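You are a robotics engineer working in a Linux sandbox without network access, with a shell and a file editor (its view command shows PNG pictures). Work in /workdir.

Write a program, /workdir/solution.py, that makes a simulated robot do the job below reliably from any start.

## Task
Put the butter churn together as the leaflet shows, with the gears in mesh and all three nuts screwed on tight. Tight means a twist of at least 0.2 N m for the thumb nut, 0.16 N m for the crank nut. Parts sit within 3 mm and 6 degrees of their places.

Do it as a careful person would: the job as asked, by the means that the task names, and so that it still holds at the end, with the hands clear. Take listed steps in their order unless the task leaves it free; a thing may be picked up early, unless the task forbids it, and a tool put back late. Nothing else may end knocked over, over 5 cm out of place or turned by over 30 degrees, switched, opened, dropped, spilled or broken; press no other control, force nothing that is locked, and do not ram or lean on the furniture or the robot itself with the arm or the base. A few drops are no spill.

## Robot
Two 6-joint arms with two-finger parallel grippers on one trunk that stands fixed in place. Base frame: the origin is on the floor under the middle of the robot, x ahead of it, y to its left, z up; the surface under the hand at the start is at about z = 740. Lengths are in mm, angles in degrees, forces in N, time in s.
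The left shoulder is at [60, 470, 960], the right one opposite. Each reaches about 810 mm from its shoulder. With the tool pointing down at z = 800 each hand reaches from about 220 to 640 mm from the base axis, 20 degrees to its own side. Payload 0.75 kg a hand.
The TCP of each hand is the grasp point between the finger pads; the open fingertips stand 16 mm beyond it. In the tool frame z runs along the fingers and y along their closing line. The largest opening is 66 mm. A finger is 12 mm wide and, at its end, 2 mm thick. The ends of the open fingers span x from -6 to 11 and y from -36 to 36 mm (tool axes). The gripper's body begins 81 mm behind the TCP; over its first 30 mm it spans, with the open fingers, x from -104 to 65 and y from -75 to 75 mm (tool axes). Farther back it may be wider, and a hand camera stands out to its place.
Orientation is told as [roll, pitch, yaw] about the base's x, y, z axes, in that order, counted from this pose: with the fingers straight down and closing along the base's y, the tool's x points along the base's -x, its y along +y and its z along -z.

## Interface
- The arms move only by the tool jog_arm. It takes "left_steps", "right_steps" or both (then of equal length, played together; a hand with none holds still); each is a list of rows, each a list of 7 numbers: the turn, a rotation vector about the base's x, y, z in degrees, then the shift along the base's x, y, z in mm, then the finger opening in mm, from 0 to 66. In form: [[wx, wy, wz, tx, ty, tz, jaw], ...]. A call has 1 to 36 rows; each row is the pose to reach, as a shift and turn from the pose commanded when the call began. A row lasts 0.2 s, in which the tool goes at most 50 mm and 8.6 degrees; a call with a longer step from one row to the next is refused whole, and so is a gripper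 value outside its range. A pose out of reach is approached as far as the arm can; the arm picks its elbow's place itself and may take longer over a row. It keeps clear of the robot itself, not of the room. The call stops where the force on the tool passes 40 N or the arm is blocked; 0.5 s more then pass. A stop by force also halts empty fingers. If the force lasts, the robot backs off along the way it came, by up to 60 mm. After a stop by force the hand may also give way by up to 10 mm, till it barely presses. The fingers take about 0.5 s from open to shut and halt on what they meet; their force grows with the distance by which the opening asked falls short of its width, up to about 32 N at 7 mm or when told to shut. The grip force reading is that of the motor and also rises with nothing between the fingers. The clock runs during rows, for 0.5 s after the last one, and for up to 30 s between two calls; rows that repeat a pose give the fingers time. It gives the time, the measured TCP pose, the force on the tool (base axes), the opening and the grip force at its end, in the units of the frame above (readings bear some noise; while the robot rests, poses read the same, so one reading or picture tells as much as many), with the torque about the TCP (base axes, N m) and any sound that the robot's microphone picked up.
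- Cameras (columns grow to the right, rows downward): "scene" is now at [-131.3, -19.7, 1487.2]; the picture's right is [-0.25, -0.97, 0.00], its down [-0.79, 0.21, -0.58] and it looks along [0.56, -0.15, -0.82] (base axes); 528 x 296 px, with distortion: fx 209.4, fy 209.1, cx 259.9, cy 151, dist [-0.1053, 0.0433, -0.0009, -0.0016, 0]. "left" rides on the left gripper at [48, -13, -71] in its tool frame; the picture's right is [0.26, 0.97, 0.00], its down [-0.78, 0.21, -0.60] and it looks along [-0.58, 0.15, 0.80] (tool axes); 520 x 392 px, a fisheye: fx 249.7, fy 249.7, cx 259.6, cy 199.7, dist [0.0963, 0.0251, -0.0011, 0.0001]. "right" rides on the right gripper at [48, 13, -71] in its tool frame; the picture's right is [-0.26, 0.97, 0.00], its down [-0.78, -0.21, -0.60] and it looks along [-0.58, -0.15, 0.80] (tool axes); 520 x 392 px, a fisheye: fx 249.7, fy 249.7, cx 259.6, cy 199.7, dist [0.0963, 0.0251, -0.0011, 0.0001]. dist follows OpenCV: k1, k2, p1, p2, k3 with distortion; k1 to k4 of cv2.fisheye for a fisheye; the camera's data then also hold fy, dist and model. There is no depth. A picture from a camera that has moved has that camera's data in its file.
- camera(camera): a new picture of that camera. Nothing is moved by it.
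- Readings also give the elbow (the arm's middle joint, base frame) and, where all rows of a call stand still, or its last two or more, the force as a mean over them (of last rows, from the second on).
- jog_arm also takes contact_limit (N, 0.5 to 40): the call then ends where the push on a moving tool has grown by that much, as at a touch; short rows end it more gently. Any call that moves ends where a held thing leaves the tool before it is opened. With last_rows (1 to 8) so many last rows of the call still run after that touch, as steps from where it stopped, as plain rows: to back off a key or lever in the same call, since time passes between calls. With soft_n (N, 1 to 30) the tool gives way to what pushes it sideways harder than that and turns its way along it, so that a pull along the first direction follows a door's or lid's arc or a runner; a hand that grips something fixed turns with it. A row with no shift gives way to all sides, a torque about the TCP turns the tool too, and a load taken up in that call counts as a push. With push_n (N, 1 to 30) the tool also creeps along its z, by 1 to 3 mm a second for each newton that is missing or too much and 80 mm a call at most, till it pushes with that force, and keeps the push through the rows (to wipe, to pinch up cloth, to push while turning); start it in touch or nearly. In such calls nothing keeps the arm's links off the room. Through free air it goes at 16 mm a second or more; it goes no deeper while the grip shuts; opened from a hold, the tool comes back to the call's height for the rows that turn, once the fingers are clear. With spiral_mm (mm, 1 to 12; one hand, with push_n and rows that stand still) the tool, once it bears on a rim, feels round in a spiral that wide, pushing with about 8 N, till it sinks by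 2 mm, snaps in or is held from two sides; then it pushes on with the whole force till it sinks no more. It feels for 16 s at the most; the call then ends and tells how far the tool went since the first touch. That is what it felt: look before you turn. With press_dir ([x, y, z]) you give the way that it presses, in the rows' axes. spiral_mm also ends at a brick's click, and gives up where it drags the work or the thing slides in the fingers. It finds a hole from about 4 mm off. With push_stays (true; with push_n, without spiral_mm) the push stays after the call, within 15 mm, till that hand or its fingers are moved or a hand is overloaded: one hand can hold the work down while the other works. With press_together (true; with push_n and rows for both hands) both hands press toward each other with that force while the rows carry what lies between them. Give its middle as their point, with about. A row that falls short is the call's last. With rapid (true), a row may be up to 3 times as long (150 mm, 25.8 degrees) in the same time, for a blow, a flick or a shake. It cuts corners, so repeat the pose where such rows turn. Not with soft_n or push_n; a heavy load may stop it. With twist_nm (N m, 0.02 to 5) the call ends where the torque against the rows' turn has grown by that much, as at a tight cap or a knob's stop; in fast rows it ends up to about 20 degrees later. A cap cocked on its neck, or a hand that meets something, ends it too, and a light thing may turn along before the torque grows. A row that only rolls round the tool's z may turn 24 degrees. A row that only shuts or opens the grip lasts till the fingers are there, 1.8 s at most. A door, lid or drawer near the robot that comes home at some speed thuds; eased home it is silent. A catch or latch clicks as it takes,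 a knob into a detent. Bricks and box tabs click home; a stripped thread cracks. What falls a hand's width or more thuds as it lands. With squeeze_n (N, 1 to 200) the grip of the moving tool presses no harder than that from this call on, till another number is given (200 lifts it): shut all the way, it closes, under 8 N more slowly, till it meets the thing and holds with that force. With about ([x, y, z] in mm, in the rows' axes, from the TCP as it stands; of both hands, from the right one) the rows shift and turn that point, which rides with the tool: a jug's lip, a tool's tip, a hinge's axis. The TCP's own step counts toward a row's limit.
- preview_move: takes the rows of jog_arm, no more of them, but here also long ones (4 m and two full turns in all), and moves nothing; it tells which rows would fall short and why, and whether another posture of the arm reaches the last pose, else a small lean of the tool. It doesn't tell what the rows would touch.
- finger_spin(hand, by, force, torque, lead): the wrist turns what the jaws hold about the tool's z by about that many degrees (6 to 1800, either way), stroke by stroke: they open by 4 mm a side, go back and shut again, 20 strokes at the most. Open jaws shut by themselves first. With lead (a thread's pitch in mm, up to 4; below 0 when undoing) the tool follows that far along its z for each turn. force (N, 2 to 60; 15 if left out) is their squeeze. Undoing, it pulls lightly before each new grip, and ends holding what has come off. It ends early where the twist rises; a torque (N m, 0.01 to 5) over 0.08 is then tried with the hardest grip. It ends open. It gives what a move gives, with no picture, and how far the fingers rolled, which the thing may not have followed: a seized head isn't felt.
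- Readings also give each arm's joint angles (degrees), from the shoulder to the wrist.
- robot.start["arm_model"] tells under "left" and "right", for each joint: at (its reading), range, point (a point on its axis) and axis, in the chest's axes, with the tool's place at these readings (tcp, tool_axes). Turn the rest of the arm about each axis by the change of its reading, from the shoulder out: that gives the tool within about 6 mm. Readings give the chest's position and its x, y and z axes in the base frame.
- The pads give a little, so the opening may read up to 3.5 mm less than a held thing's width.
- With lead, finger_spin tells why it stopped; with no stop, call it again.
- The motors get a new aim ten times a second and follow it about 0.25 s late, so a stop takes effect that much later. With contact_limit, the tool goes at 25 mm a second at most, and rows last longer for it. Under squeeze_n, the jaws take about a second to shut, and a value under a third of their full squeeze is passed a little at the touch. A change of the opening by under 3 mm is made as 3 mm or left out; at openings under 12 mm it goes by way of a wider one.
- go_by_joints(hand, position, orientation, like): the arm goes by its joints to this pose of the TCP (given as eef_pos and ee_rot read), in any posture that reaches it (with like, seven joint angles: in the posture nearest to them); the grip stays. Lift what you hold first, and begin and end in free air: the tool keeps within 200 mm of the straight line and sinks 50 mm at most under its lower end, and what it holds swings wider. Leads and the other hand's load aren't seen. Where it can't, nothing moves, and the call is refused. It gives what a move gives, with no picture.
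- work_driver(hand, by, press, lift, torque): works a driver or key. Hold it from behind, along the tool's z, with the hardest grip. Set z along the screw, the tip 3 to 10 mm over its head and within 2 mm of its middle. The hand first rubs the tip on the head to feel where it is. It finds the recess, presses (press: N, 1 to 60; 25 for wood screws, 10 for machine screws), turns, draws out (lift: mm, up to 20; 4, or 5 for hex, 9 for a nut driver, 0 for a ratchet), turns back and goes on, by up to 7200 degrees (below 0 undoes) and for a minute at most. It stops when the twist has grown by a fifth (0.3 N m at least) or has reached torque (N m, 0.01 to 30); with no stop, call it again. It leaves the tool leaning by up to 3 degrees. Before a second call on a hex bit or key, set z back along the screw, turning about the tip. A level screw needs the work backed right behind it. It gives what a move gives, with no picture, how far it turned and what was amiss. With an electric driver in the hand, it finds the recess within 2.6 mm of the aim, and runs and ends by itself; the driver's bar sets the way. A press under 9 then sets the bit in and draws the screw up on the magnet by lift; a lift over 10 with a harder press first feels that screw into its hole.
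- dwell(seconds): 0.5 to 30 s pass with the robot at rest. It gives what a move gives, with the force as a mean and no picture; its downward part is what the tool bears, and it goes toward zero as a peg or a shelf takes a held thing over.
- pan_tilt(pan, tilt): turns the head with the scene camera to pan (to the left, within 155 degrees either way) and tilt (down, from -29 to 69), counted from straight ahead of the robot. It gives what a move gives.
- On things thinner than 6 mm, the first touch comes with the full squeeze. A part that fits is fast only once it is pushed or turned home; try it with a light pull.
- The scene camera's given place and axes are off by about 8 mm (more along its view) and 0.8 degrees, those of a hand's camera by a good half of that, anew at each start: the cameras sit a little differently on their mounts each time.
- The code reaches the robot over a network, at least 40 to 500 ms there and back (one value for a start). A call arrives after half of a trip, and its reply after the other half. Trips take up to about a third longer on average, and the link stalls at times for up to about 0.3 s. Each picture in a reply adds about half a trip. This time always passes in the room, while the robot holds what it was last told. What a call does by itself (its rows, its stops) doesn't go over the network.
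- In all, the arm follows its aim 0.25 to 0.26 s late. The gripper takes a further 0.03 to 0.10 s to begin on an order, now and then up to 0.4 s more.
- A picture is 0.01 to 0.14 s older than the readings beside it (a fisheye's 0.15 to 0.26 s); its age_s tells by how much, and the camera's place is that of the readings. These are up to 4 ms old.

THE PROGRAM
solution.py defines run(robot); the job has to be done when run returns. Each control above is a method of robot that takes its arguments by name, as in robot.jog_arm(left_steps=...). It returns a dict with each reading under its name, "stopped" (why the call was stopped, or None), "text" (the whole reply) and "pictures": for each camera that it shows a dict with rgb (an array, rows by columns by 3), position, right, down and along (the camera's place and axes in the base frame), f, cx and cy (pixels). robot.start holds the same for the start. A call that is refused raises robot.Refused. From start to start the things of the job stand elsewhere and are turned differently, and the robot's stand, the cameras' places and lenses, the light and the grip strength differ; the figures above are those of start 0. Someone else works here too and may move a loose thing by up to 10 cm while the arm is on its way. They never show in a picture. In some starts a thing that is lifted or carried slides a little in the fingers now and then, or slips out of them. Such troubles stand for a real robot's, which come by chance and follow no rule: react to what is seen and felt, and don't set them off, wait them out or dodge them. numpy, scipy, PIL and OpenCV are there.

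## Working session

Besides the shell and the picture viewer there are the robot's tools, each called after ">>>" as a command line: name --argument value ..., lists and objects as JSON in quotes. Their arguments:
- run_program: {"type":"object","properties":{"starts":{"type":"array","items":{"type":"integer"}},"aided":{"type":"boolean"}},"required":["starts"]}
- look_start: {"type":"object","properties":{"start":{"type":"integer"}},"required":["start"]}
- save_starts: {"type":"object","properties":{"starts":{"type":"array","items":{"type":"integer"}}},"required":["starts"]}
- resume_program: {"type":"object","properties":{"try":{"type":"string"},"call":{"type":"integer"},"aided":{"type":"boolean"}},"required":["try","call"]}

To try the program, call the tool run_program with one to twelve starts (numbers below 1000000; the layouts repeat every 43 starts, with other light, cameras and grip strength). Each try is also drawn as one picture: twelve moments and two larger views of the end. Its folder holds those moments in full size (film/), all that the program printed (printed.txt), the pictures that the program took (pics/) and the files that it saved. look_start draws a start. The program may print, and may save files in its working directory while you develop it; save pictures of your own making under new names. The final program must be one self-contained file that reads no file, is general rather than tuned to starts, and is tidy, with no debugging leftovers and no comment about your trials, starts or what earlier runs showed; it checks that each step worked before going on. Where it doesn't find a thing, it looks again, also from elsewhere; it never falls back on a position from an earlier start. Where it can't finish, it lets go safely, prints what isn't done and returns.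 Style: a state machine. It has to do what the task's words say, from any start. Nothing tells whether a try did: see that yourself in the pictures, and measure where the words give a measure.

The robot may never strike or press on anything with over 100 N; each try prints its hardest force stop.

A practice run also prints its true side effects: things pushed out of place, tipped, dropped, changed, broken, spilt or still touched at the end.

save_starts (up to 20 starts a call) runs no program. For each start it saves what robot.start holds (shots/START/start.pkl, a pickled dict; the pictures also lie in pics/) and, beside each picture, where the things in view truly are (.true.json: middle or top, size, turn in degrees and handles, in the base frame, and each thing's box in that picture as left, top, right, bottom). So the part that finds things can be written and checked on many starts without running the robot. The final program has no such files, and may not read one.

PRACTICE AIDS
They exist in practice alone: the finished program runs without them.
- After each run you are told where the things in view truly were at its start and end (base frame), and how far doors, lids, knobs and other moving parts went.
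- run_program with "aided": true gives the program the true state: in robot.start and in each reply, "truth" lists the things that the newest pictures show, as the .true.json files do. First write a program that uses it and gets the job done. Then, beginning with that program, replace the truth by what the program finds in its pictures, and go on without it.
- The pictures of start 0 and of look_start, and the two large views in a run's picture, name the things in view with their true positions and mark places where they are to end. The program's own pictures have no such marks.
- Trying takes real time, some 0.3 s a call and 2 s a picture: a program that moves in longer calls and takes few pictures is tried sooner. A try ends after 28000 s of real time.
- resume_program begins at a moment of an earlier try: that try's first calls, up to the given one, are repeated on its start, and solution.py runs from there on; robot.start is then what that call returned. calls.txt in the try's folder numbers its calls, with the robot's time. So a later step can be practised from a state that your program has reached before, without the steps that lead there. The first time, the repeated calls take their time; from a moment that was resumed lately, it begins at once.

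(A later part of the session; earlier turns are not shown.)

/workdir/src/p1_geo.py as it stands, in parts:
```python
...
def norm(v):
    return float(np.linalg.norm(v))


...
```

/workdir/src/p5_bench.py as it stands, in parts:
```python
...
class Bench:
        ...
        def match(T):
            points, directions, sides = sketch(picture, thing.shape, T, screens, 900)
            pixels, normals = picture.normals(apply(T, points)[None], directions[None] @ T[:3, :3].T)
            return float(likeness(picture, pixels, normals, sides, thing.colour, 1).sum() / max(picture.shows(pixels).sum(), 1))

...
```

```bash
cd /workdir; cat src/p7_job.py
```

```text
# ---------------------------------------------------------------- the job

PATIENCE = 6
FRAME_VIEWS = [(317, 0, 0, 5.0), (283, 30, 0, 2.0), (254, 5, 55, 1.5), (254, 5, -55, 1.5)]
SURVEYS = [[(550, 190, 0), (550, 400, 0), (330, 300, 0)], [(380, 50, -40), (620, 300, 40), (450, 470, -40), (260, 420, 40)]]


class Job:
    """The state machine: each state is a method that gives the next one."""

    def __init__(self, robot):
        self.robot, self.bench = robot, Bench()
        self.hands = {side: Hand(robot, side, self.bench) for side in ('left', 'right')}
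        self.hand, self.part = None, None
        self.sightings, self.marks, self.setbacks = [], [], Counter()
        self.surveyed = False

    def run(self):
        state = self.start
        while state is not None:
            try:
                state = state()
            except (Trouble, self.robot.Refused) as trouble:
                print(f'{state.__name__}: {trouble}')
                self.setbacks[self.part] += 1
                if state == self.give_up:
                    state = self.let_go
                elif state == self.let_go:
                    state = self.report
                else:
                    state = self.recover if self.setbacks[self.part] <= PATIENCE else self.give_up

    def park(self, but=None):
        for hand in self.hands.values():
            if hand.side != but:
                hand.park()

    def use(self, side):
        """Makes one hand the working one, with the other out of its way."""
        self.park(but=side)
        self.hand = self.hands[side]
        return self.hand

    def drawn_in(self):
        frame = self.bench.frame
        return apart(frame.pose, self.bench.lane()[-1]) < 25 or any(part.local is not None for part in self.bench.parts)

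    def frame_from_above(self):
        """The frame's pose as the head's camera shows it."""
        frame = self.bench.frame
        for pan, tilt in ((0, 48), (25, 55), (-25, 55)):
            self.robot.pan_tilt(pan=pan, tilt=tilt)
            picture = Picture(self.robot.camera(camera='scene')['pictures']['scene'])
            picture.camera = picture.told
            spots = table_spots(picture, 7.0, 1200)
            spots = spots[np.abs(spots[:, 1] - 12 * pan) < 300]
            for merit, T in sweep(picture, frame.shape, green, spots, TABLE, frame.yaws, 1):
                if merit > 0.45:
                    return T
        raise Trouble('the frame is not to be seen')

    def study_frame(self, hand, sightings, marks):
        """Looks at the frame from several sides, and after each picture works out the arms' errors anew."""
        frame, count = self.bench.frame, 0
        for distance, lean, roll, _ in FRAME_VIEWS:
            picture = hand.view(apply(frame.pose, (0, 0, 50)), distance, lean, roll, gauge=True)
            doubt = FRAME_VIEWS[count][3]
            fit = self.bench.measure(picture, frame, frame.pose, spread(8, 8, 0.3, 0.2, 0.2, 5),
                                     spread(*[3 * doubt] * 3, *[doubt] * 3), twins=not sightings)
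            if fit.support > 0.5:
                count += 1
                sightings.append((hand, picture.joints, fit, len(marks) - 1))
                marks[-1][2] = yaw_of(fit.seen)
                marks[:] = calibrate(list(self.hands.values()), sightings, marks)
                self.bench.move_churn(upright(*marks[-1][:2], TABLE, marks[-1][2]))
        return count

    def move_together(self, goals):
        count = int(max(apart(hand.pose, goal) for hand, goal in goals.items()) / 10) + 2
        aims = {hand: [hand.aim(*row) for row in zip(*hand.course([hand.pose, goal], eased(count)))] for hand, goal in goals.items()}
        reply = self.robot.jog_arm(**{hand.side + '_steps': hand.rows_for(rows) for hand, rows in aims.items()})
        for hand, rows in aims.items():
            hand.account(reply, rows[-1])
        if reply['stopped']:
            raise Trouble(f'the frame does not come along: {reply["stopped"]}')

    # -- states

    def start(self):
        self.park()
        return self.choose

    def choose(self):
        bench = self.bench
        self.part = next((part for part in bench.parts if not part.done), None)
        if self.part is None:
            return self.finish
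        if not bench.frame.sure:
            return self.locate
        if not self.surveyed or self.part.pose is None:
            return self.survey
        if not self.drawn_in():
            lane = bench.lane()
            self.part = next((part for part in bench.loose() if part.pose is not None and bench.hinders(part, part.pose, lane)), None)
            return self.draw_in if self.part is None else self.find
        if self.part.local is not None:
            return self.resume if self.part.thread else self.inspect
        return self.aim

    def locate(self):
        """Finds the frame, and by it the arms' own errors."""
        self.park()
        first = self.frame_from_above()
        self.bench.move_churn(first)
        sightings, marks = list(self.sightings), [*self.marks, np.r_[first[:2, 3], yaw_of(first)]]
        counts = []
        for hand in self.hands.values():
            counts.append(self.study_frame(hand, sightings, marks))
            hand.park()
        if min(counts) < 2 or apart(self.frame_from_above(), first) > 15:
            calibrate(list(self.hands.values()), self.sightings, self.marks)
            raise Trouble('the frame was not seen in one place throughout')
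        self.sightings, self.marks, self.bench.frame.sure = sightings, marks, True
        return self.choose

    def survey(self):
        """Looks over the whole table for the loose parts and the trays."""
        loose = self.bench.loose()
        for part in loose:
            part.sure = False
        for places in SURVEYS:
            pictures = []
            for hand in self.hands.values():
                self.use(hand.side)
                pictures += [hand.view((x, hand.sign * y, TABLE), 330, roll=hand.sign * roll) for x, y, roll in places]
            self.bench.discover(pictures, [*self.bench.trays, *loose])
            if all(part.sure for part in loose):
                break
        self.surveyed = True
        for part in loose:
            part.pose = part.pose if part.sure else None
        if self.part.pose is None:
            raise Trouble(f'the {self.part.name} is not to be seen')
        return self.choose

    def draw_in(self):
        """Slides the frame by its posts to where both hands reach it from above."""
        frame, lane = self.bench.frame, self.bench.lane()
        posts = sorted((POST, POST * (1, -1)), key=lambda post: -apply(frame.pose, (*post, 0))[1])
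        for hand, post in zip(self.hands.values(), posts):
            grasp = hand.best_grasp(frame, Grip(post, 75, POST_TOP, 46, 11.0, 32))
            if grasp.tool is None:
                raise Trouble(f'the {hand.side} hand cannot reach the frame')
            hand.reach_for(grasp)
        frame.sure = False
        for hand in self.hands.values():
            hand.clasp('post', 11.0)
        holds = {hand: inv(upright(*frame.pose[:2, 3], TABLE, yaw_of(frame.pose))) @ hand.pose for hand in self.hands.values()}
        for T in lane:
            self.move_together({hand: shifted(T, (-6, 0, 0)) @ hold for hand, hold in holds.items()})
            self.bench.move_churn(T)
        for hand in self.hands.values():
            hand.grip(46)
        for hand in self.hands.values():
            hand.release(46)
        return self.choose

    def aim(self):
        """Sees, with an empty hand, just how the things sit that the next part has to fit."""
        bench, seat = self.bench, self.part.seat
        names = {seat.on, seat.guide} | ({'small gear'} if self.part.name == 'large gear' else set())
        mates = [part for part in bench.parts if part.name in names]
        if mates:
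            hand = self.use(self.part.side)
            picture = hand.view(apply(bench.frame.pose, (*seat.place[:2], STUD_TOP)), 140)
            if not hand.see_churn(picture, 'frame') and not hand.see_churn(picture, seat.guide):
                bench.frame.sure = False
                raise Trouble('the churn is not where it was')
            for mate in mates:
                loosely = spread(1.5, 1.5, 1, 1.5, 1.5, 12) if mate.name == 'paddle' else spread(1.5, 1.5, 1, 0.3, 0.3, 3)
                fit = bench.measure(picture, mate, mate.pose, loosely, twins=True)
                if fit.good:
                    bench.mount(mate, fit.seen)
        return self.find

    def find(self):
        """Looks at the part and its neighbours from above, and round about if it is gone."""
        part = self.part
        hand = self.use(part.side)
        for distance, roll in ((250, 0), (330, 50), (330, -50)):
            if part.pose is not None:
                place = apply(part.pose, part.shape.heart)
            self.bench.review(hand.view(place, distance, roll=roll), part)
            if part.sure:
                return self.pick
        part.pose = None
        raise Trouble(f'the {part.name} is gone from its place')

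    def pick(self):
        part = self.part
        for side in sorted(self.hands, key=lambda side: side != part.side):
            grasp = self.hands[side].best_grasp(part, part.grip)
            if grasp.tool is not None:
                part.misses.append(part.pose)
                self.use(side).pick_up(grasp)
                part.misses.pop()
                return self.put_on if self.drawn_in() else self.set_aside
        raise Trouble(f'no hand can take the {part.name} where it is')

    def set_aside(self):
        """Puts the part down where it is in nobody's way and easy to take."""
        self.hand.set_down(self.hand.free_spot(self.hands[self.part.side], self.bench.lane()))
        return self.choose

    def put_on(self):
        hand, part = self.hand, self.part
        seat = hand.best_seat() if hand.side == part.side else None
        if seat is None:
            self.setbacks[part] += 0.5
            return self.set_aside
        hand.hover(seat)
        if part.thread:
            hand.start_thread(seat)
            return self.screw
        hand.lower(seat)
        hand.release(part.grip.opening - 2)
        self.bench.mount(part, part.pose)
        return self.inspect

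    def resume(self):
        """Brings the fingers back around a nut that is on its stud."""
        hand, nut = self.use(self.part.side), self.part
        if not hand.see_churn(hand.view(apply(nut.pose, nut.shape.heart), 140), nut.seat.guide):
            self.bench.frame.sure = False
            raise Trouble('the churn is not where it was')
        hand.jaw = nut.grip.opening - 4
        hand.go(hand.around(nut, 30))
        hand.travel(hand.around(nut, 3), 10)
        return self.screw

    def screw(self):
        self.hand.tighten(self.part)
        return self.inspect

    def inspect(self):
        """Checks that the part sits in its place."""
        hand, part, bench = self.use(self.part.side), self.part, self.bench
        for roll in (None, 40, -40):
            picture = hand.snap() if roll is None else hand.view(apply(part.pose, part.shape.heart), 170, roll=roll)
            hand.see_churn(picture, part.seat.guide)
            fit = bench.measure(picture, part, part.pose, spread(2, 2, 3, 1.5, 1.5, 3))
            error = apply(inv(bench.frame.pose), fit.seen[:3, 3]) - part.seat.place
            if fit.good and norm(error[:2]) < 5 and abs(error[2]) < 4:
                bench.mount(part, fit.seen)
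                part.done = True
                return self.choose
        part.local, part.pose, part.sure = None, fit.seen, fit.good
        raise Trouble(f'the {part.name} does not sit in its place')

    def recover(self):
        """Gets both hands into free air after a setback."""
        for hand in self.hands.values():
            if hand.dropped:
                part, hand.cargo = hand.cargo, None
                part.pose, part.held, part.sure = upright(*apply(hand.pose, part.held[:3, 3])[:2], TABLE), None, False
            if hand.cargo is None and hand.jaw == 0:
                hand.release(min(hand.opening + 20, OPEN))
            clear = hand.cleared(raised(hand.pose, 10))
            hand.slide(clear)
        if self.hand is not None and self.hand.cargo is not None:
            return self.put_on if self.bench.frame.sure and self.drawn_in() and self.setbacks[self.part] % 2 else self.set_aside
        return self.choose

    def give_up(self):
        if self.hand is not None and self.hand.cargo is not None and not self.hand.dropped:
            self.hand.slide(self.hand.cleared(self.hand.pose))
            self.set_aside()
        return self.let_go

    def let_go(self):
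        for hand in self.hands.values():
            if hand.jaw == 0:
                hand.release(min(hand.opening + 20, OPEN))
        return self.finish()

    def finish(self):
        self.park()
        return self.report

    def report(self):
        missing = [part.name for part in self.bench.parts if not part.done]
        print('Not in place: ' + ', '.join(missing) + '.' if missing else 'The churn is put together.')


def run(robot):
    Job(robot).run()
```

```bash
cd /workdir/dev; ls; cat mk.py hooks.py hooks2.py; cat sm.py tr.py show.py lib.py
```

```text
a.pkl
b.pkl
ba.py
ba1.pkl
ba2.pkl
ba3.pkl
base0.py
bench.py
bench0.pkl
bench_prep.py
coarse.pkl
d1.py
d2.py
d3.py
d4.py
d5.py
d6.py
d7.py
e1.py
e2.py
e2a.py
e3.py
e4.py
fing.pkl
fing.py
hooks.py
hooks2.py
kin_dev.py
lib.py
main1.py
mk.py
o1.txt
o2.txt
p1_geo.py
p1_old.py
plot.py
r1.pkl
r2.pkl
s1.py
shapes_dev.py
show.py
sm.py
src_v1
t_cal.py
t_dbg.py
t_jar.py
t_mount.py
t_play.py
tr.py
x1.py
x2.py
x2b.py
x3.py
x4.py
x5.py
x6.py
x7.py
# usage: mk.py final | mk.py dev [stop-expression] [run:call[:state]]
import sys, glob, pickle, base64, zlib, numpy as np
s='\n\n'.join(open(f).read() for f in sorted(glob.glob('/workdir/src/p[1-9]*.py')))
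if sys.argv[1]=='dev':
    res=''; stop=sys.argv[2] if len(sys.argv)>2 else ''
    if len(sys.argv)>3:
        run,n,*st=sys.argv[3].split(':'); L=pickle.load(open(f'/workdir/runs/{run}/log.pkl','rb'))
        n,state,part,blob=[x for x in L['states'] if x[0]==int(n) and (not st or x[1]==st[0])][0]
        res=base64.b64encode(zlib.compress(pickle.dumps(dict(start=L['start'],n=n,state=state,blob=blob)))).decode(); print('resume',run,'at call',n,state,part)
    s+=f'\nEXTRA_STATES=[]\nRESUME={res!r}\nSTOP={"(lambda job, state: "+stop+")" if stop else None}\n'+open('/workdir/dev/hooks.py').read()+open('/workdir/dev/hooks2.py').read()
import os
if os.environ.get('EXP'): s+=open(os.environ['EXP']).read()
compile(s,'solution.py','exec'); open('/workdir/solution.py','w').write(s); print(len(s.split('\n')),'lines')
# ---------------------------------------------------------------- dev hooks
import pickle, time, traceback, base64, zlib, os
np.set_printoptions(suppress=True, linewidth=200, precision=2)
class Tap:
    """logs every call"""
    def __init__(s, robot, n=0):
        s.r = robot; s.start = robot.start; s.n = n; s.log = []; s.Refused = robot.Refused; s.truth = robot.start.get('truth'); s.time = robot.start.get('time_s')
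    def __getattr__(s, name):
        if name.startswith('__') or name == 'r': raise AttributeError(name)
        def call(**kw):
            s.n += 1
            rep = getattr(s.r, name)(**kw)
            s.log.append(dict(n=s.n, name=name, kw=kw, rep={k: v for k, v in rep.items() if k != 'pictures'}))
            if rep.get('truth'): s.truth = rep['truth']
            s.time = rep.get('time_s', s.time)
            return rep
        return call
    def __getstate__(s): return dict(n=s.n)
    def __setstate__(s, d): s.__dict__.update(d)
TRUE = {'frame': ('churn frame', (0.66, 0), 90), 'bridge': ('churn bridge', (-10, 0), 90), 'large gear': ('large gear', (0, 0), 90), 'small gear': ('small gear', (0, 0), 90),
        'first thumb nut': ('thumb nut', (0, 0), 0), 'second thumb nut': ('thumb nut', (0, 0), 0), 'crank nut': ('crank nut', (0, 0), 0), 'crank': ('crank', (3, 0), 0),
        'lid': ('churn lid', (0, 0), 0), 'jar': ('churn jar', (0, 0), 0), 'paddle': ('churn paddle', (0, 0), 0)}
def true_items(truth, name):
    return [t for t in (truth or []) if t['name'] == TRUE[name][0]]
def true_pose(truth, name, near=None):
    L = true_items(truth, name)
    if not L: return None
    t = L[-1] if name.startswith('second') else L[0]
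    if near is not None: t = min(L, key=lambda t: norm(np.array(t['centre']) - near))
    _, c, dy = TRUE[name]
    return upright(t['centre'][0], t['centre'][1], t['foot_top_z'][0], t['yaw'] + dy) @ pose((-c[0], -c[1], 0))
def brief(T): return f'({T[0,3]:.1f},{T[1,3]:.1f},{T[2,3]:.1f} yaw {yaw_of(T):.1f} tilt {tilt_of(T):.1f})'
def told(truth, name): return [(t['centre'][:2], t['foot_top_z'], t['yaw'], t['tilt']) for t in true_items(truth, name)]
def extra(r): return [l for l in r['text'].split('\n') if not l.startswith(('left_', 'right_', 'chest', 'head', 'time', 'left joints', 'right joints', 'stops so far'))]
import sys
DEV = dict(tap=None, shots=[], states=[], quiet=0, job=None)
def N(): return DEV['tap'].n
def plain(f): return {k: v for k, v in f.__dict__.items() if k not in ('picture', 'points', 'directions', 'random', 'tags', 'belief', 'matched')}
def thing_state(t): return {a: b for a, b in t.__dict__.items() if a in ('pose', 'sure', 'misses', 'local', 'held', 'grasped', 'score', 'turned', 'done', 'extra') or a in getattr(t, 'SAVED', ())}
def things_of(job): return [job.bench.frame, *job.bench.trays, *job.bench.parts]
def dump_state(job):
    nm = lambda x: None if x is None else x.name
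    hands = {s: {**{k: v for k, v in h.__dict__.items() if k not in ('robot', 'bench', 'reply', 'cargo', 'chain')}, 'cargo': nm(h.cargo), 'chain': h.chain.__dict__} for s, h in job.hands.items()}
    rest = {k: v for k, v in job.__dict__.items() if k not in ('start', 'robot', 'bench', 'hands', 'hand', 'part', 'sightings', 'setbacks')}
    return pickle.dumps(dict(hands=hands, things=[thing_state(t) for t in things_of(job)], hand=job.hand and job.hand.side, part=nm(job.part), rest=rest,
        setbacks={nm(k): v for k, v in job.setbacks.items()}, sightings=[(a.side, j, dict(pose=f.pose, weights=f.weights), m) for a, j, f, m in job.sightings]))
def load_state(job, blob):
    d = pickle.loads(blob); named = lambda n: None if n is None else job.bench.named[n]
    for s, v in d['hands'].items():
        h = job.hands[s]; h.chain.__dict__.update(v.pop('chain')); h.cargo = named(v.pop('cargo')); h.__dict__.update(v)
    for t, v in zip(things_of(job), d['things']): t.__dict__.update(v)
    job.hand = d['hand'] and job.hands[d['hand']]; job.part = named(d['part']); job.__dict__.update(d['rest'])
    job.setbacks = Counter({named(k): v for k, v in d['setbacks'].items()}); job.sightings = []
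    for side, j, f, m in d['sightings']:
        g = Fit.__new__(Fit); g.__dict__.update(f); job.sightings.append((job.hands[side], j, g, m))
def patch(cls, name):
    def deco(f):
        old = getattr(cls, name)
        new = functools.wraps(old)(lambda self, *a, **k: f(old, self, *a, **k)); setattr(cls, name, new)
    return deco
@patch(Arm, 'snap')
def _(old, self, *a, **k):
    p = old(self, *a, **k); p.n = N()
    p.shot = dict(n=N(), side=self.side, joints=self.joints, camera=p.camera, tool=p.tool, mount=self.mount, opening=self.opening, fits=[], truth=DEV['tap'].truth); DEV['shots'].append(p.shot)
    return p
@patch(Bench, 'discover')
def _(old, self, pictures, things):
    DEV['quiet'] += 1; was = [t for t in things if not t.sure]
    try: old(self, pictures, things)
    finally: DEV['quiet'] -= 1
    if was: print(N(), 'discover', ' | '.join(f"{t.name} {np.round(t.pose[:3,3]).astype(int) if t.sure else '-'}{verr(t, t.pose, None) if t.sure else ''}" for t in was))
def all_truth_now():
    T = {}
    for s in DEV['shots']:
        names = {t['name'] for t in s['truth'] or []}
        for t in s['truth'] or []:
            if 'foot_top_z' in t and t['name'] in ('thumb nut', 'enamel tray'): T[(t['name'], tuple(np.round(np.array(t['centre'][:2]) / 5)))] = t
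            elif 'foot_top_z' in t: T[t['name']] = t
    return list(T.values())
def verr(thing, T, truth):
    truth = truth if truth is not None else all_truth_now()
    if thing.name not in TRUE: return ''
    L = [t for t in true_items(truth, thing.name) if 'foot_top_z' in t]
    if not L: return ''
    U = true_pose(L, thing.name, T[:3, 3]); t = min(L, key=lambda t: norm(np.array(t['centre']) - T[:3, 3]))
    per = {'small gear': 90, 'large gear': 90, 'paddle': 90}.get(thing.name, 360)
    return f" err {np.round((T - U)[:3, 3], 1)}" + ('' if thing.round else f" {wrap(yaw_of(T) - yaw_of(U), per):.1f}") + (f" tilt {t['tilt']:.0f}" if t.get('tilt', 0) > 1.5 else '')
@patch(Bench, 'measure')
def _(old, self, picture, thing, expected, *a, **k):
    f = old(self, picture, thing, expected, *a, **k)
    if not DEV['quiet'] and hasattr(picture, 'shot'):
        picture.shot['fits'].append((thing.name, expected, plain(f))); m = step_of(inv(expected) @ f.seen)
        print(f"  {picture.n} see {thing.name}{'*' if thing.held is not None else ''} {f.support:.2f}/{f.count}/{f.score:.2f}{'' if f.good else ' BAD'} by {np.round(m, 1)}{verr(thing, f.seen, picture.shot['truth'])}")
    return f
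def seat_gap(h):
    s = DEV.get('seat')
    return np.round(h.gap_to(h.bench.frame.pose @ s), 1) if s is not None and h.cargo is not None else ''
for _n in ('dip', 'peck', 'slide'):
    @patch(Arm, _n)
    def _(old, self, *a, _n=_n, **k):
        r = old(self, *a, **k); print(f"  {N()} {_n} {np.round(a[0], 1) if _n != 'slide' else ''} gap {seat_gap(self)} F {np.round(self.force)} {[e[:70] for e in extra(r)]}"); return r
@patch(Arm, 'settle')
def _(old, self, goal, point=(0, 0, 0), *a, **k):
    n = N(); r = old(self, goal, point, *a, **k)
    if not r or N() - n > 3: print(f"  {N()} settle {N() - n} {'' if r else 'UNSETTLED'} {np.round(self.miss(goal, point), 1)}")
    return r
@patch(Arm, 'roll')
def _(old, self, angle, *a, **k):
    z = self.pose[2, 3]; r = old(self, angle, *a, **k)
    if self.jaw == 0 and 'axis' in k: DEV.setdefault('tw', []).append(f"{-self.twist*100:.0f}")
    elif self.jaw == 0: print(f"  {N()} roll {angle:.0f} j5 {self.joints[5]:.0f} twist {self.twist:.3f} dz {self.pose[2, 3] - z:.2f} open {self.opening} {r['stopped'] or ''}"[:120])
    return r
@patch(Hand, 'wrench')
def _(old, self, nut):
    DEV['tw'] = []; t = nut.turned; r = old(self, nut); print(f"  {N()} wrench {r:.2f} idle {np.median(self.idle_twists):.2f} from {t:.0f} to {nut.turned:.0f} open {self.opening}: {' '.join(DEV['tw'])}"); return r
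@patch(Hand, 'clasp')
def _(old, self, name, width):
    try: old(self, name, width)
    finally: print(f"  {N()} clasp {name} {self.opening} ({width}) force {self.reply[self.side + '_grasp_force']}")
@patch(Hand, 'best_grasp')
def _(old, self, thing, grip):
    g = old(self, thing, grip)
    if g.tool is not None: T = thing.pose @ g.tool; print(f"  grasp {self.side} {thing.name} at {np.round(thing.pose[:3, 3])} cost {g.cost:.1f} lean {180 - tilt_of(g.tool):.0f} j5 {self.joints_for(T)[5]:.0f} room {self.room(T, grip.opening, thing):.1f} stretch {self.stretch(T):.0f}")
    return g
@patch(Hand, 'best_seat')
def _(old, self):
    s = DEV['seat'] = old(self); print('  seat', None if s is None else brief(s), 'held', np.round(step_of(pose(axes=DOWN) @ self.cargo.held), 1)); return s
@patch(Arm, 'account')
def _(old, self, reply, aim):
    e = [x for x in extra(reply) if x.strip() and any(w in x.lower() for w in ('sound', 'heard', 'thud', 'click', 'crack', 'left the', 'slip'))]
    if reply['stopped'] or e: print(f"  {N()} !! {reply['stopped']} {e}"[:250])
    return old(self, reply, aim)
STATES = 'start choose locate survey draw_in aim find pick set_aside put_on resume screw inspect recover give_up let_go finish report'.split() + EXTRA_STATES
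for _n in STATES:
    @patch(Job, _n)
    def _(old, self, _n=_n):
        if _n != 'choose':
            print(f"== {N()} {_n} {self.part.name if self.part else ''} t={DEV['tap'].time} real={time.time() - DEV['t0']:.0f}")
            DEV['states'].append((N(), _n, self.part and self.part.name, dump_state(self)))
            if STOP and STOP(self, _n): return None
        r = old(self)
        if _n == 'locate': print('  errors', [h.errors for h in self.hands.values()], 'marks', np.round(self.marks, 1).tolist(), [round(s[2].misfit) for s in self.sightings], told(DEV['shots'][-1]['truth'], 'frame'))
        return r
def run(robot):
    real = sys.stdout; sys.stdout = open('out.txt', 'w', buffering=1)
    tap = DEV['tap'] = Tap(robot); DEV['t0'] = time.time(); DEV['shots'] = []; DEV['states'] = []; job = None
    saved = pickle.loads(zlib.decompress(base64.b64decode(RESUME))) if RESUME else None
    try:
        if saved: tap.start = saved['start']
        job = Job(tap)
        if saved:
            load_state(job, saved['blob']); tap.n = saved['n']; job.start = getattr(job, saved['state'])
            for h in job.hands.values(): h.reply = robot.start
        job.run()
    except Exception:
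        traceback.print_exc(file=sys.stdout); traceback.print_exc(file=real, limit=-2)
    start = {**tap.start, 'pictures': {k: {**v, 'rgb': np.zeros((4, 4, 3), np.uint8)} for k, v in tap.start['pictures'].items()}}
    pickle.dump(dict(log=tap.log, shots=DEV['shots'], states=DEV['states'], start=start), open('log.pkl', 'wb'))
    sys.stdout.close(); sys.stdout = real
    lines = open('out.txt').read().split('\n')
    print('\n'.join(l[:110] for l in lines if l and not l.startswith((' ', '==')) and 'discover' not in l)[-900:], f'calls {tap.n} real {time.time() - DEV["t0"]:.0f}')
# compact summary: sm.py run [starts]
import sys,glob,re
run=sys.argv[1]; dirs=[f'/workdir/runs/{run}_start{s}' for s in sys.argv[2:]] or sorted(glob.glob(f'/workdir/runs/{run}_start*'),key=lambda d:int(d.split('start')[-1]))
AB={'first thumb nut':'n1','second thumb nut':'n2','small gear':'sg','large gear':'lg','crank nut':'cn','crank':'cr','paddle':'pd','bridge':'br','jar':'jar','lid':'lid'}
for d in dirs:
    out=[]; cur=None; F=''
    for l in open(d+'/out.txt'):
        m=re.match(r'== (\d+) (\w+) (.*?) ?t=',l)
        if m:
            if cur: out.append(cur[0]+(f":{cur[1]}p" if cur[1] else '')+(f"F{cur[2]:.0f}" if cur[2]>11 else '')+cur[3]); cur=None
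            n,st,p=m.groups()
            if st=='put_on': cur=[AB[p],0,0,'']
            elif st in('set_aside','survey','locate','resume','give_up'): out.append(f"[{st[:6]}{n}]")
        elif cur and re.match(r'\s+\d+ (peck|dip|slide)',l):
            cur[1]+=' peck ' in l; f=re.search(r'F \[(.*?)\]',l); cur[2]=max(cur[2],max(abs(float(x)) for x in f.group(1).split()))
        elif ' wrench ' in l: out.append('w'+l.split()[2][1:])
        elif 'clasp post' in l: F=l.split()[-1]
        elif not l.startswith((' ','==')) and 'discover' not in l and l.strip():
            if cur: out.append(cur[0]+f":{cur[1]}p"); cur=None
            out.append(f"<{n} {l.strip()[:60]}>")
    print(d.split('_')[-1][5:],F,' '.join(out)[:900])
# tr.py run from to name side : calls with the truth of one thing
import pickle,sys,numpy as np
L=pickle.load(open(f'/workdir/runs/{sys.argv[1]}/log.pkl','rb'))['log']; side=sys.argv[5] if len(sys.argv)>5 else 'right'
for e in L:
    if int(sys.argv[2])<=e['n']<=int(sys.argv[3]) and e['name']!='camera':
        r=e['rep']; rows=e['kw'].get(side+'_steps',[])
        print(e['n'],e['name'][:3],len(rows),np.round(rows[-1][3:]).astype(int) if rows else '',r[side+'_eef_pos'],r[side+'_opening'],[(t['centre'],t['tilt']) for t in r.get('truth') or [] if sys.argv[4] in t['name'] and 'tilt' in t],(r['stopped'] or '')[:16],[l[:60] for l in r['text'].split('\n') if 'sound' in l or 'thud' in l] or '')
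# usage: show.py run cols size [zoom] calls...
from lib import *
import glob
_files={}
def load_pic(run,n,side=None):
    if run not in _files:
        calls=[e['n'] for e in load_log(run)['log'] if e['name']=='camera']
        fs=sorted(glob.glob(f'/workdir/runs/{run}/pics/*.json'),key=lambda f:int(os.path.basename(f).split('_')[0]))
        fs=[f[:-5] for f in fs if not f.endswith('.true.json')]
        _files[run]=dict(zip(calls,fs[-len(calls):]))
    f=_files[run][n]
    d=json.load(open(f+'.json')); d['rgb']=np.array(Image.open(f+'.png').convert('RGB')); return Picture(d)
def load_log(run): return pickle.load(open(f'/workdir/runs/{run}/log.pkl','rb'))
if __name__=='__main__':
    run,cols,size=sys.argv[1],int(sys.argv[2]),int(sys.argv[3]); L=load_log(run); S={s['n']:s for s in L['shots']}; ims=[]
    args=sys.argv[4:]
    if len(args)==1 and '-' in args[0]:
        a,b=args[0].split('-'); z=''.join(c for c in b if c.isalpha()); b=b.rstrip('zrZ'); args=[f'{n}{z}' for n in S if int(a)<=n<=int(b)]
    for a in args:
        n=int(a.rstrip('zrZ')); s=S[n]; p=load_pic(run,n,s['side']); F=[f for _,_,f in s['fits'] if 'pixels' in f]
        items=[]
        if 'r' not in a:
            for f in F:
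                good=(f['strength']>5)&(np.abs(f['offsets'])<.9); items+=[(f['pixels'][good],'magenta'),(f['pixels'][~good],'yellow')]
        if 'z' in a.lower():
            if F and 'z' in a: uv=F[0]['pixels']; m=(uv.min(0)+uv.max(0))/2; h=np.ptp(uv,axis=0).max()/2+15
            else: m=p.project(apply(inv(s['mount']),(0,0,20))); h=100
            im=draw(p,items,int(np.ceil(size/2/h)),(*(m-h),*(m+h))).resize((size,size),Image.LANCZOS)
        else: im=draw(p,items,2).resize((size,size*392//520),Image.LANCZOS)
        ImageDraw.Draw(im).text((3,3),str(n),fill='red'); ims.append(im)
    grid(ims,cols)
# dev: loads the source modules into one namespace
import glob, pickle, os, sys, json
for _f in sorted(glob.glob('/workdir/src/p[1-9]*.py')): exec(compile(open(_f).read(), _f, 'exec'))
from PIL import Image, ImageDraw
np.set_printoptions(suppress=True, linewidth=200, precision=2)
def draw(pic, items, sc=2, box=None):
    im = Image.fromarray(pic.rgb).resize((pic.size[0]*sc, pic.size[1]*sc), Image.BICUBIC); d = ImageDraw.Draw(im)
    for uv, col in items:
        for u, v in (uv+.5)*sc-.5: d.rectangle((u-.5, v-.5, u+.5, v+.5), fill=col)
    if box is not None: im = im.crop([int(x*sc) for x in box])
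    return im.rotate(180)
def grid(ims, cols, out='/workdir/pics/m.png'):
    w = max(i.width for i in ims); h = max(i.height for i in ims)
    W = Image.new('RGB', (w*cols, h*((len(ims)+cols-1)//cols)))
    for k, i in enumerate(ims): W.paste(i, (w*(k % cols), h*(k//cols)))
    W.save(out)
def zoom(pic, uv, size=390, col='magenta', pad=12):
    m = (uv.min(0)+uv.max(0))/2; h = np.ptp(uv, axis=0).max()/2+pad; sc = int(np.ceil(size/2/h))
    return draw(pic, [(uv, col)] if col else [], sc, (*(m-h), *(m+h))).resize((size, size), Image.LANCZOS)
class Fake:
    def __init__(s, start): s.start = start
```

```bash
cd /workdir; ls runs | tail -40; ls runs/028_start2 | head -20; df -h . | tail -1; nproc
```

```text
013_start0
014_start0
015_start0
016_start0
017_start0
018_start0
019_start0
020_start0
021_start0
022_start0
023_start0
024_start1
024_start15
024_start3
024_start43
024_start7
024_start8
025_start0
025_start1
025_start12
025_start15
025_start2
025_start3
026_start1
026_start15
027_start15
028_start0
028_start10
028_start11
028_start12
028_start2
028_start3
028_start4
028_start5
028_start6
028_start7
028_start8
028_start9
029_start4
030_start8
calls.txt
film
film.png
log.pkl
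out.txt
pics
printed.txt
solution.py
/dev/vda        252G  3.9G   78G   5% /
2
```

```bash
cd /workdir; for s in 3 9; do echo "--- $s"; awk '/find crank nut/{f=1} f' runs/028_start$s/out.txt | head -42 | cut -c1-150; done
```

```text
--- 3
== 565 find crank nut t=956.6 real=1613
  567 see crank nut 0.89/223/2.54 by [-0.5  0.  -0.1  0.  -0.  -0. ] err [ 1.4 -2.3 -0.1]
== 567 pick crank nut t=961.7 real=1615
  grasp right crank nut at [ 493. -254.  746.] cost 0.0 lean 0 j5 2 room 9.9 stretch 484
  569 see crank nut 0.92/220/2.54 by [0.  0.8 0.1 0.1 0.1 1.1] err [ 1.5 -1.6  0.1]
  571 see crank nut 0.91/220/2.60 by [-0.3  0.4  0.7 -0.1  0.4 -0.1] err [ 1.2 -1.2  0.8]
  580 settle 8 UNSETTLED [-0.7 -0.3 -0.6 -0.2  0.7 -0.1]
  581 clasp crank nut 24.8 (24.7) force 33.0
  583 see crank nut* 0.94/141/2.61 by [-1.3 -0.8  0.7 -0.8  1.4 -0. ] err [-0.1 -1.5  0.7]
  583 see crank nut* 0.94/141/2.60 by [-1.3 -0.8  0.7 -0.8  1.4 -0. ] err [-0.1 -1.5  0.7]
== 583 put_on crank nut t=979.4 real=1624
  seat (-43.4,0.7,170.2 yaw -153.2 tilt 0.0) held [ -0.8  -0.  -23.8  -0.3   1.8 -28.8]
  586 see crank nut* 0.77/137/1.41 by [-0.4 -0.1  0.5 -0.   0.5 -0. ] err [ 2.5 -0.6  2.4] tilt 2
  586 see crank nut* 0.74/137/1.38 by [-0.5 -0.1  0.5 -0.   0.5 -0. ] err [ 2.5 -0.6  2.4] tilt 2
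  586 see crank nut* 0.65/215/1.55 by [ -6.1  -0.8 -23.4   3.6  -4.7  -0.1] err [  7.4   1.8 -28.5] tilt 2
  586 see large gear 0.62/442/1.41 by [ 0.6  0.3  0.6 -0.   0.  -0.2] err [ 2.7 -0.5  1.4] -0.0
  588 see crank nut* 0.55/216/0.00 BAD by [-4.1 -0.5 -1.5 -0.5  0.9 -1.3] err [ 13.7   7.8 -28.2] tilt 5
  588 see crank nut* 0.71/207/2.09 by [-1.7  0.6 -3.   4.2 -7.2 -0.9] err [ 11.8   6.  -29.7] tilt 5
  588 see large gear 0.65/407/1.58 by [-0.2  0.  -0.3  0.   0.  -0.5] err [ 2.5 -0.4  1.1] -0.5
  591 see crank nut* 0.69/203/1.99 by [-2.6  1.3 -9.9  1.9 -0.5 -0.7] err [ 19.    9.7 -35.6] tilt 12
  591 see large gear 0.65/322/1.50 by [0.3 0.3 0.2 0.  0.  0.2] err [ 2.9 -0.2  1.3] -0.4
  592 dip [-2.1  0.1 -1.7] gap [ 0.6  0.8 -1.8  2.5 -0.7  1.2] F [-2. -3.  0.] []
  593 see crank nut* 0.77/203/2.24 by [-5.3  1.5 -8.7  1.7  0.9 -1.5] err [ 20.9   9.7 -34.3] tilt 11
  593 see large gear 0.61/305/1.52 by [ 0.1  0.1 -1.5  0.  -0.  -0.1] err [ 3.  -0.1 -0.2] -0.5
  594 peck [-1.5  0.2  0. ] gap [-0.1  0.7 -3.7  2.1 -0.1  1.9] F [-3. -6. -2.] []
  595 see crank nut* 0.82/204/2.36 by [-7.5  1.7 -8.2  1.5  2.  -2.4] err [ 22.3   9.7 -34.5] tilt 11
  595 see large gear 0.68/306/1.66 by [ 0.3 -0.1  0.4 -0.  -0.  -0. ] err [ 3.2 -0.2  0.2] -0.5
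  596 peck [-1.6  0.1  0. ] gap [-0.6 -1.3 -5.6  1.   0.8  2.8] F [-0. -1.  1.] []
  597 see crank nut* 0.39/184/0.00 BAD by [ 2.6  8.9 -0.3  4.6 -2.3 -5.4] err [ 14.6   0.3 -26.6] tilt 11
  597 see crank nut* 0.79/206/2.41 by [ -8.3   3.3 -10.2   1.6   2.8  -4.1] err [ 23.    8.8 -36.7] tilt 11
  597 see large gear 0.66/295/1.62 by [-0.   0.1 -1.  -0.   0.   0.3] err [ 3.2 -0.1 -0.7] -0.3
  598 peck [-1.4  0.1  0. ] gap [-0.3  0.6 -3.8  1.1  1.2  4.8] F [-1. -3.  1.] []
  599 see crank nut* 0.78/205/2.32 by [-1.7 -0.2  0.7 -0.3  0.9 -0.4] err [ 25.2  10.  -35.7] tilt 11
  599 see large gear 0.65/303/1.64 by [ 0.1 -0.2  0.6 -0.   0.   0.2] err [ 3.3 -0.3 -0.1] -0.0
  600 peck [-1.5 -0.2  0. ] gap [-1.3 -0.9 -4.5  0.3  1.9  5.5] F [1. 1. 3.] []
  601 see crank nut* 0.78/205/2.35 by [-2.   0.4  0.1 -0.2  1.  -1.1] err [ 25.    9.  -36.6] tilt 11
  601 see large gear 0.62/294/1.64 by [-0.1  0.  -0.6  0.   0.   0.1] err [ 3.2 -0.2 -0.8] 0.1
  602 peck [-1.4 -0.2  0. ] gap [ 0.1  0.7 -4.4  0.6  1.7  6.4] F [-2. -3.  1.] []
  603 see crank nut* 0.80/206/2.32 by [-3.8  0.3  0.3 -0.1  1.8 -1.4] err [ 26.9   9.6 -36.7] tilt 11
  603 see large gear 0.69/289/1.72 by [-0.1 -0.7 -0.1  0.  -0.   0.3] err [ 3.  -0.9 -0.8] 0.4
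  604 peck [-1.5 -0.4  0. ] gap [ 0.7 -0.4 -2.9  0.6  1.9  7. ] F [-2. -3.  1.] []
  605 see crank nut* 0.82/208/2.33 by [-6.5  0.5  1.9 -0.1  3.2 -2.1] err [ 29.    9.8 -35.8] tilt 11
--- 9
== 530 find crank nut t=1062.0 real=1536
  532 see crank nut 0.83/222/2.71 by [-0.8 -0.6 -0.2  0.1 -0.2  0. ] err [ 3.5 -1.8 -0.2]
== 532 pick crank nut t=1067.4 real=1539
  grasp right crank nut at [ 501. -232.  746.] cost 0.0 lean 0 j5 -1 room 21.9 stretch 502
  534 see crank nut 0.93/218/2.87 by [-0.5  1.2 -0.8  0.  -0.1 -0.4] err [ 2.9 -0.6 -0.8]
  536 see crank nut 0.80/219/2.66 by [-0.5  0.8  0.  -0.  -0.   0. ] err [ 2.4  0.2 -0.8]
  540 clasp crank nut 24.6 (24.7) force 26.9
  542 see crank nut* 0.95/144/2.74 by [ 0.  -0.1 -0.3 -1.6  1.7  0.1] err [ 2.3 -0.1 -1.5]
  542 see crank nut* 0.95/145/2.75 by [ 0.  -0.1 -0.3 -1.6  1.7  0.2] err [ 2.3 -0.1 -1.5]
  542 see crank nut* 0.95/145/2.75 by [ 0.  -0.1  6.7 -1.6  1.7  0.2] err [ 2.3 -0.1 -1.5]
== 542 put_on crank nut t=1082.1 real=1549
  seat (-42.9,0.3,170.2 yaw -150.7 tilt 0.0) held [  0.3  -0.2 -23.6  -1.3   1.6 -27.1]
  545 see crank nut* 0.66/145/1.21 by [-0.2  0.6 -1.2  1.3  1.9 -0.1] err [ 3.7 -0.9  1.3] tilt 2
  545 see crank nut* 0.66/145/1.21 by [-0.2  0.6 -1.3  1.2  1.9 -0.1] err [ 3.6 -0.9  1.2] tilt 2
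  545 see crank nut* 0.69/203/1.62 by [ -3.5   0.3 -26.6   2.8  -4.3  -0.3] err [  6.7   0.8 -31. ] tilt 2
  545 see large gear 0.60/462/1.46 by [ 0.4  0.9 -0.   0.1  0.   0. ] err [3.5 0.2 1.7] 0.5
  547 see crank nut* 0.64/207/1.69 by [-3.6 -0.5  0.5  0.6  0.5 -0.3] err [ 12.6   5.5 -29.7] tilt 3
  547 see large gear 0.69/393/1.77 by [ 0.3  0.2  0.   0.1 -0.  -0.2] err [3.8 0.4 1.7] 0.2
  552 see crank nut* 0.31/197/0.00 BAD by [ 0.3  2.9 -1.4  1.6  0.2 -0.7] err [  9.8   0.6 -32. ] tilt 2
  552 see crank nut* 0.77/206/2.19 by [ -6.5   0.1 -13.7   2.6  -3.   -1.1] err [ 14.9   5.7 -44.3] tilt 2
  552 see large gear 0.65/358/1.69 by [ 0.2 -0.1  0.3  0.1  0.   0.1] err [4.  0.2 2. ] 0.3
  553 dip [-1.9 -0.6  1.7] gap [ 1.9  0.2 -2.1  3.6 -2.8  1. ] F [ 2.  4. -2.] []
  554 see crank nut* 0.87/204/2.59 by [-3.9  0.4 -1.  -0.1  1.6 -1.3] err [ 17.9   5.9 -45.6] tilt 2
  554 see large gear 0.69/349/1.84 by [ 0.1  0.2  0.2  0.1 -0.   0.1] err [4.1 0.4 2.2] 0.4
  555 peck [-1.5 -0.4  0. ] gap [ -1.3  -3.5 -14.2   1.1  -0.9   2.3] F [-1.  1.  4.] []
  556 see crank nut* 0.87/205/2.60 by [ -3.7   3.3 -11.9   2.1   0.4  -2.2] err [ 18.7   4.7 -54.9] tilt 4
  556 see large gear 0.70/351/1.81 by [0.1 0.1 0.1 0.1 0.  0. ] err [4.2 0.4 2.3] 0.5
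  557 peck [-1.2 -0.3  0. ] gap [-0.7  2.2 -2.1  4.  -1.3  3.2] F [-2. -4.  0.] []
  558 see crank nut* 0.86/205/2.57 by [ -5.4   1.4 -10.8   1.2   1.4  -1.3] err [ 19.9   6.6 -54.1] tilt 3
  558 see large gear 0.72/344/1.84 by [ 0.1  0.1  0.6  0.  -0.  -0.1] err [4.3 0.5 2.9] 0.4
  559 peck [-1.3 -0.   0. ] gap [ 0.4 -0.1 -0.9  3.  -1.3  2.2] F [-3. -6. -2.] []
  560 see crank nut* 0.87/204/2.59 by [-7.2  2.1 -9.8  1.3  2.4 -1.9] err [ 20.9   6.6 -53.9] tilt 3
  560 see large gear 0.76/334/1.95 by [ 0.1 -0.1  0.1  0.   0.   0.2] err [4.3 0.4 2.9] 0.5
  561 peck [-1.2 -0.2  0. ] gap [-0.7 -0.1 -1.4  2.7 -0.4  3.1] F [-2. -6. -2.] []
  562 see crank nut* 0.87/206/2.61 by [-8.   2.6 -9.6  1.4  2.8 -2.3] err [ 21.9   6.4 -54. ] tilt 3
  562 see large gear 0.73/331/1.93 by [ 0.  -0.2 -0.2 -0.  -0.  -0. ] err [4.3 0.2 2.7] 0.5
  563 peck [-1.3 -0.2  0. ] gap [ 0.2 -1.  -2.7  2.5 -0.4  3.4] F [-0. -3.  2.] []
  564 see crank nut* 0.37/195/0.00 BAD by [ 0.8  6.7  0.7  3.6 -0.7 -3.4] err [ 15.9  -0.4 -43.1] tilt 3
  564 see crank nut* 0.85/203/2.64 by [ -9.3   3.8 -10.8   2.4   3.1  -2.9] err [ 23.7   5.4 -55.3] tilt 3
  564 see large gear 0.72/336/1.88 by [-0.2  0.1  0.3  0.  -0.   0.2] err [4.1 0.3 3. ] 0.7
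  565 peck [-1.2 -0.1  0. ] gap [-0.6 -1.1 -3.6  2.8  0.2  4.2] F [0. 0. 3.] []
  566 see crank nut* 0.86/205/2.66 by [-0.8  1.1 -2.   0.5  0.1 -0.9] err [ 24.8   5.5 -56.8] tilt 4
```

```bash
cd /workdir; grep -h -E "see [a-z ]+\*" runs/028_start*/out.txt runs/025_start*/out.txt | python3 -c "
import sys,re,collections,numpy as np
D=collections.defaultdict(list)
for l in sys.stdin:
    m=re.match(r'\s+(\d+) see (.*?)\* ([\d.]+)/(\d+)/([\d.]+)( BAD)? by \[(.*?)\]( err \[(.*?)\])?',l)
    if m and m.group(9):
        e=np.array(m.group(9).split(),float); D[m.group(2).replace('first ','').replace('second ','')].append((float(m.group(5)),np.linalg.norm(e)))
for k,v in D.items():
    v=np.array(v); g=v[v[:,1]<4.5,0]; b=v[v[:,1]>7,0]
    print(k,len(g),np.round(np.percentile(g,[0,5,25,50,95]),2),'| wrong',len(b),np.round(np.percentile(b,[50,90,100]),2) if len(b) else '')
"
```

```text
jar 24 [1.18 1.22 1.25 1.3  1.39] | wrong 36 [0.92 1.26 1.32]
paddle 54 [0.   1.76 1.8  1.92 2.02] | wrong 56 [1.83 1.94 1.97]
lid 33 [1.24 1.24 1.3  1.37 1.59] | wrong 14 [1.35 1.44 1.45]
bridge 41 [1.63 1.67 1.77 1.85 2.09] | wrong 3 [1.97 1.98 1.98]
thumb nut 156 [1.74 1.81 1.89 1.98 2.28] | wrong 10 [2.34 2.72 2.72]
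small gear 65 [1.33 1.35 1.42 1.52 1.96] | wrong 1 [1.36 1.36 1.36]
large gear 45 [1.58 1.58 1.7  1.74 1.94] | wrong 0 
crank 34 [0.   0.87 1.39 1.5  1.55] | wrong 0 
crank nut 41 [0.   0.   1.21 1.83 2.75] | wrong 52 [2.32 2.6  3.22]
```

```bash
cd /workdir/dev; python3 sm.py 028 | cut -c1-420; python3 sm.py 025 | cut -c1-300
```

```text
0 32.0 [locate4] [survey26] [locate77] jar pd:1p lid br n1 w.32 n2 w.32 sg:18p <454 put_on: the small gear stays 17 mm above its seat> sg:18p <490 put_on: the small gear stays 17 mm above its seat> [set_as524] sg:18p <556 put_on: the small gear stays 18 mm above its seat> sg:18p <592 put_on: the small gear stays 18 mm above its seat> [set_as628] sg:18p <658 put_on: the small gear stays 17 mm above its seat>
2 32.9 [locate4] [survey26] [locate75] jar:2p pd:1p lid:1pF12 br:2p n1 w.33 <326 find: the second thumb nut is gone from its place> [survey334] <368 find: the second thumb nut is gone from its place> [survey376] <410 find: the second thumb nut is gone from its place> [survey418] <452 find: the second thumb nut is gone from its place> [survey460] <494 find: the second thumb nut is gone from its place>
3 33.0 [locate4] [survey26] [locate77] jar pd lid:1pF15 br:1p n1F13 w.33 n2:1pF12 w.31 sg:1p lg:2p cr cn:7p <607 screw: the fingers closed to 0 mm, not on the crank nut> [resume618] <622 screw: the fingers closed to 0 mm, not on the crank nut> [resume632] <637 screw: the fingers closed to 0 mm, not on the crank nut> [resume648] <652 screw: the fingers closed to 0 mm, not on the crank nut> [resume664] <668 screw: the 
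4 21.0 [locate4] [survey26] [locate80] jar pd:1p lid br:2p n1 [set_as263] n1:6p w.30 n2:2p w.33 sg lg:1p cr:2p cn w.27 <723 The churn is put together.>
5 32.9 [locate4] [survey26] [locate75] jar pd lidF13 br n1:7p w.30 n2:4p w.30 sg lg cr cn [set_as558] cn w.31 <654 The churn is put together.>
6 32.7 [locate4] [survey26] [locate92] jar pd lid:2pF12 br:1p n1:6p w.33 n2:2p w.30 sg:18p <461 put_on: the small gear stays 17 mm above its seat> sg:18p <500 put_on: the small gear stays 18 mm above its seat> [set_as535] sg lg:1p cr:2p cn w.29 <725 The churn is put together.>
7 32.8 [locate4] [survey26] [locate91] jar pd:1p lid:0p <194 put_on: the lid slipped out of the left hand> <207 pick: the lid is not where it was> <213 find: the lid is gone from its place> [survey221] <260 pick: the lid is not where it was> <270 pick: the lid is not where it was>
8 23.2 [locate4] [survey26] [locate75] <101 pick: the jar slipped out of the left hand> <117 pick: the jar slipped out of the left hand> jar pd lidF14 br:1p n1 w.26 <382 pick: the fingers closed to 0 mm, not on the second thumb nu> n2:5p <443 screw: the fingers closed to 0 mm, not on the second thumb n> [resume557] w.25 sg:9p lg cr cn w.30 <841 The churn is put together.>
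9 27.5 [locate4] [survey26] [locate77] jar:1p pd:1p lid:2p br n1 w.31 n2:1p w.31 sg lg:2p cr cn:7p <568 screw: the fingers closed to 0 mm, not on the crank nut> [resume582] <586 screw: the fingers closed to 0 mm, not on the crank nut> [resume597] <602 screw: the fingers closed to 0 mm, not on the crank nut> [resume613] <617 screw: the fingers closed to 0 mm, not on the crank nut> [resume629] <634 screw: the fingers c
10 32.9 [locate4] [survey26] [locate67] jar pd lid:2p br n1:4p w.34 n2 w.32 <457 pick: the fingers closed to 26 mm, not on the small gear> <480 pick: the small gear is not where it was> <491 pick: the fingers closed to 26 mm, not on the small gear> <512 pick: the fingers closed to 26 mm, not on the small gear> <533 pick: the fingers closed to 26 mm, not on the small gear>
11 23.9 [locate4] [survey26] [locate93] jar pd lid:1pF14 br n1 w.30 n2:3p w.38 sg lg cr cn:7p <587 screw: the fingers closed to 0 mm, not on the crank nut> [resume597] <601 screw: the fingers closed to 0 mm, not on the crank nut> [resume611] <615 screw: the fingers closed to 0 mm, not on the crank nut> [resume626] <631 screw: the fingers closed to 0 mm, not on the crank nut> [resume641] <645 screw: the fingers closed
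12 32.9 [locate4] [survey26] [locate68] jar pd:1p lid:4p br:2p n1:2p w.33 n2:1p w.31 sg:3p lg:1p cr:1p cn:7p <587 screw: the fingers closed to 0 mm, not on the crank nut> [resume598] <602 screw: the fingers closed to 0 mm, not on the crank nut> [resume614] <618 screw: the fingers closed to 0 mm, not on the crank nut> [resume633] <638 screw: the fingers closed to 0 mm, not on the crank nut> [resume650] <654 screw: the
0  [locate4] <4 locate: the left hand cannot reach [485.  23. 944.]> [locate14] <14 locate: the left hand cannot reach [488.  20. 944.]> [locate25] <25 locate: the left hand cannot reach [486.  21. 944.]> [locate36] <36 locate: the left hand cannot reach [487.  20. 943.]> [locate48] <48 locate: the 
1  [locate4] <4 locate: the right hand cannot reach [461.   9. 943.]> [locate23] <23 locate: the right hand cannot reach [462.   8. 943.]> [locate43] <43 locate: the right hand cannot reach [461.   9. 943.]> [locate63] <63 locate: the right hand cannot reach [461.   8. 943.]> [locate83] <83 locate: 
2  [locate4] <4 locate: the right hand cannot reach [455.   6. 944.]> [locate23] <23 locate: the right hand cannot reach [456.   7. 944.]> [locate43] <43 locate: the right hand cannot reach [455.   6. 944.]> [locate63] <63 locate: the right hand cannot reach [457.   7. 944.]> [locate83] <83 locate: 
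3  [locate4] <4 locate: the right hand cannot reach [454.  42. 935.]> [locate23] <23 locate: the right hand cannot reach [454.  40. 935.]> [locate43] <43 locate: the right hand cannot reach [454.  41. 935.]> [locate63] <63 locate: the right hand cannot reach [454.  41. 935.]> [locate83] <83 locate: 
12  [locate4] <4 locate: the left hand cannot reach [487.  13. 941.]> [locate14] <14 locate: the left hand cannot reach [487.  13. 941.]> [locate25] <25 locate: the left hand cannot reach [487.  13. 941.]> [locate36] <36 locate: the left hand cannot reach [487.  12. 941.]> [locate48] <48 locate: the
15  [locate4] <4 locate: the left hand cannot reach [477.  -2. 941.]> [locate14] <14 locate: the left hand cannot reach [474.   2. 941.]> [locate25] <25 locate: the left hand cannot reach [473.   5. 943.]> [locate36] <36 locate: the left hand cannot reach [473.   5. 944.]> [locate48] <48 locate: the
```

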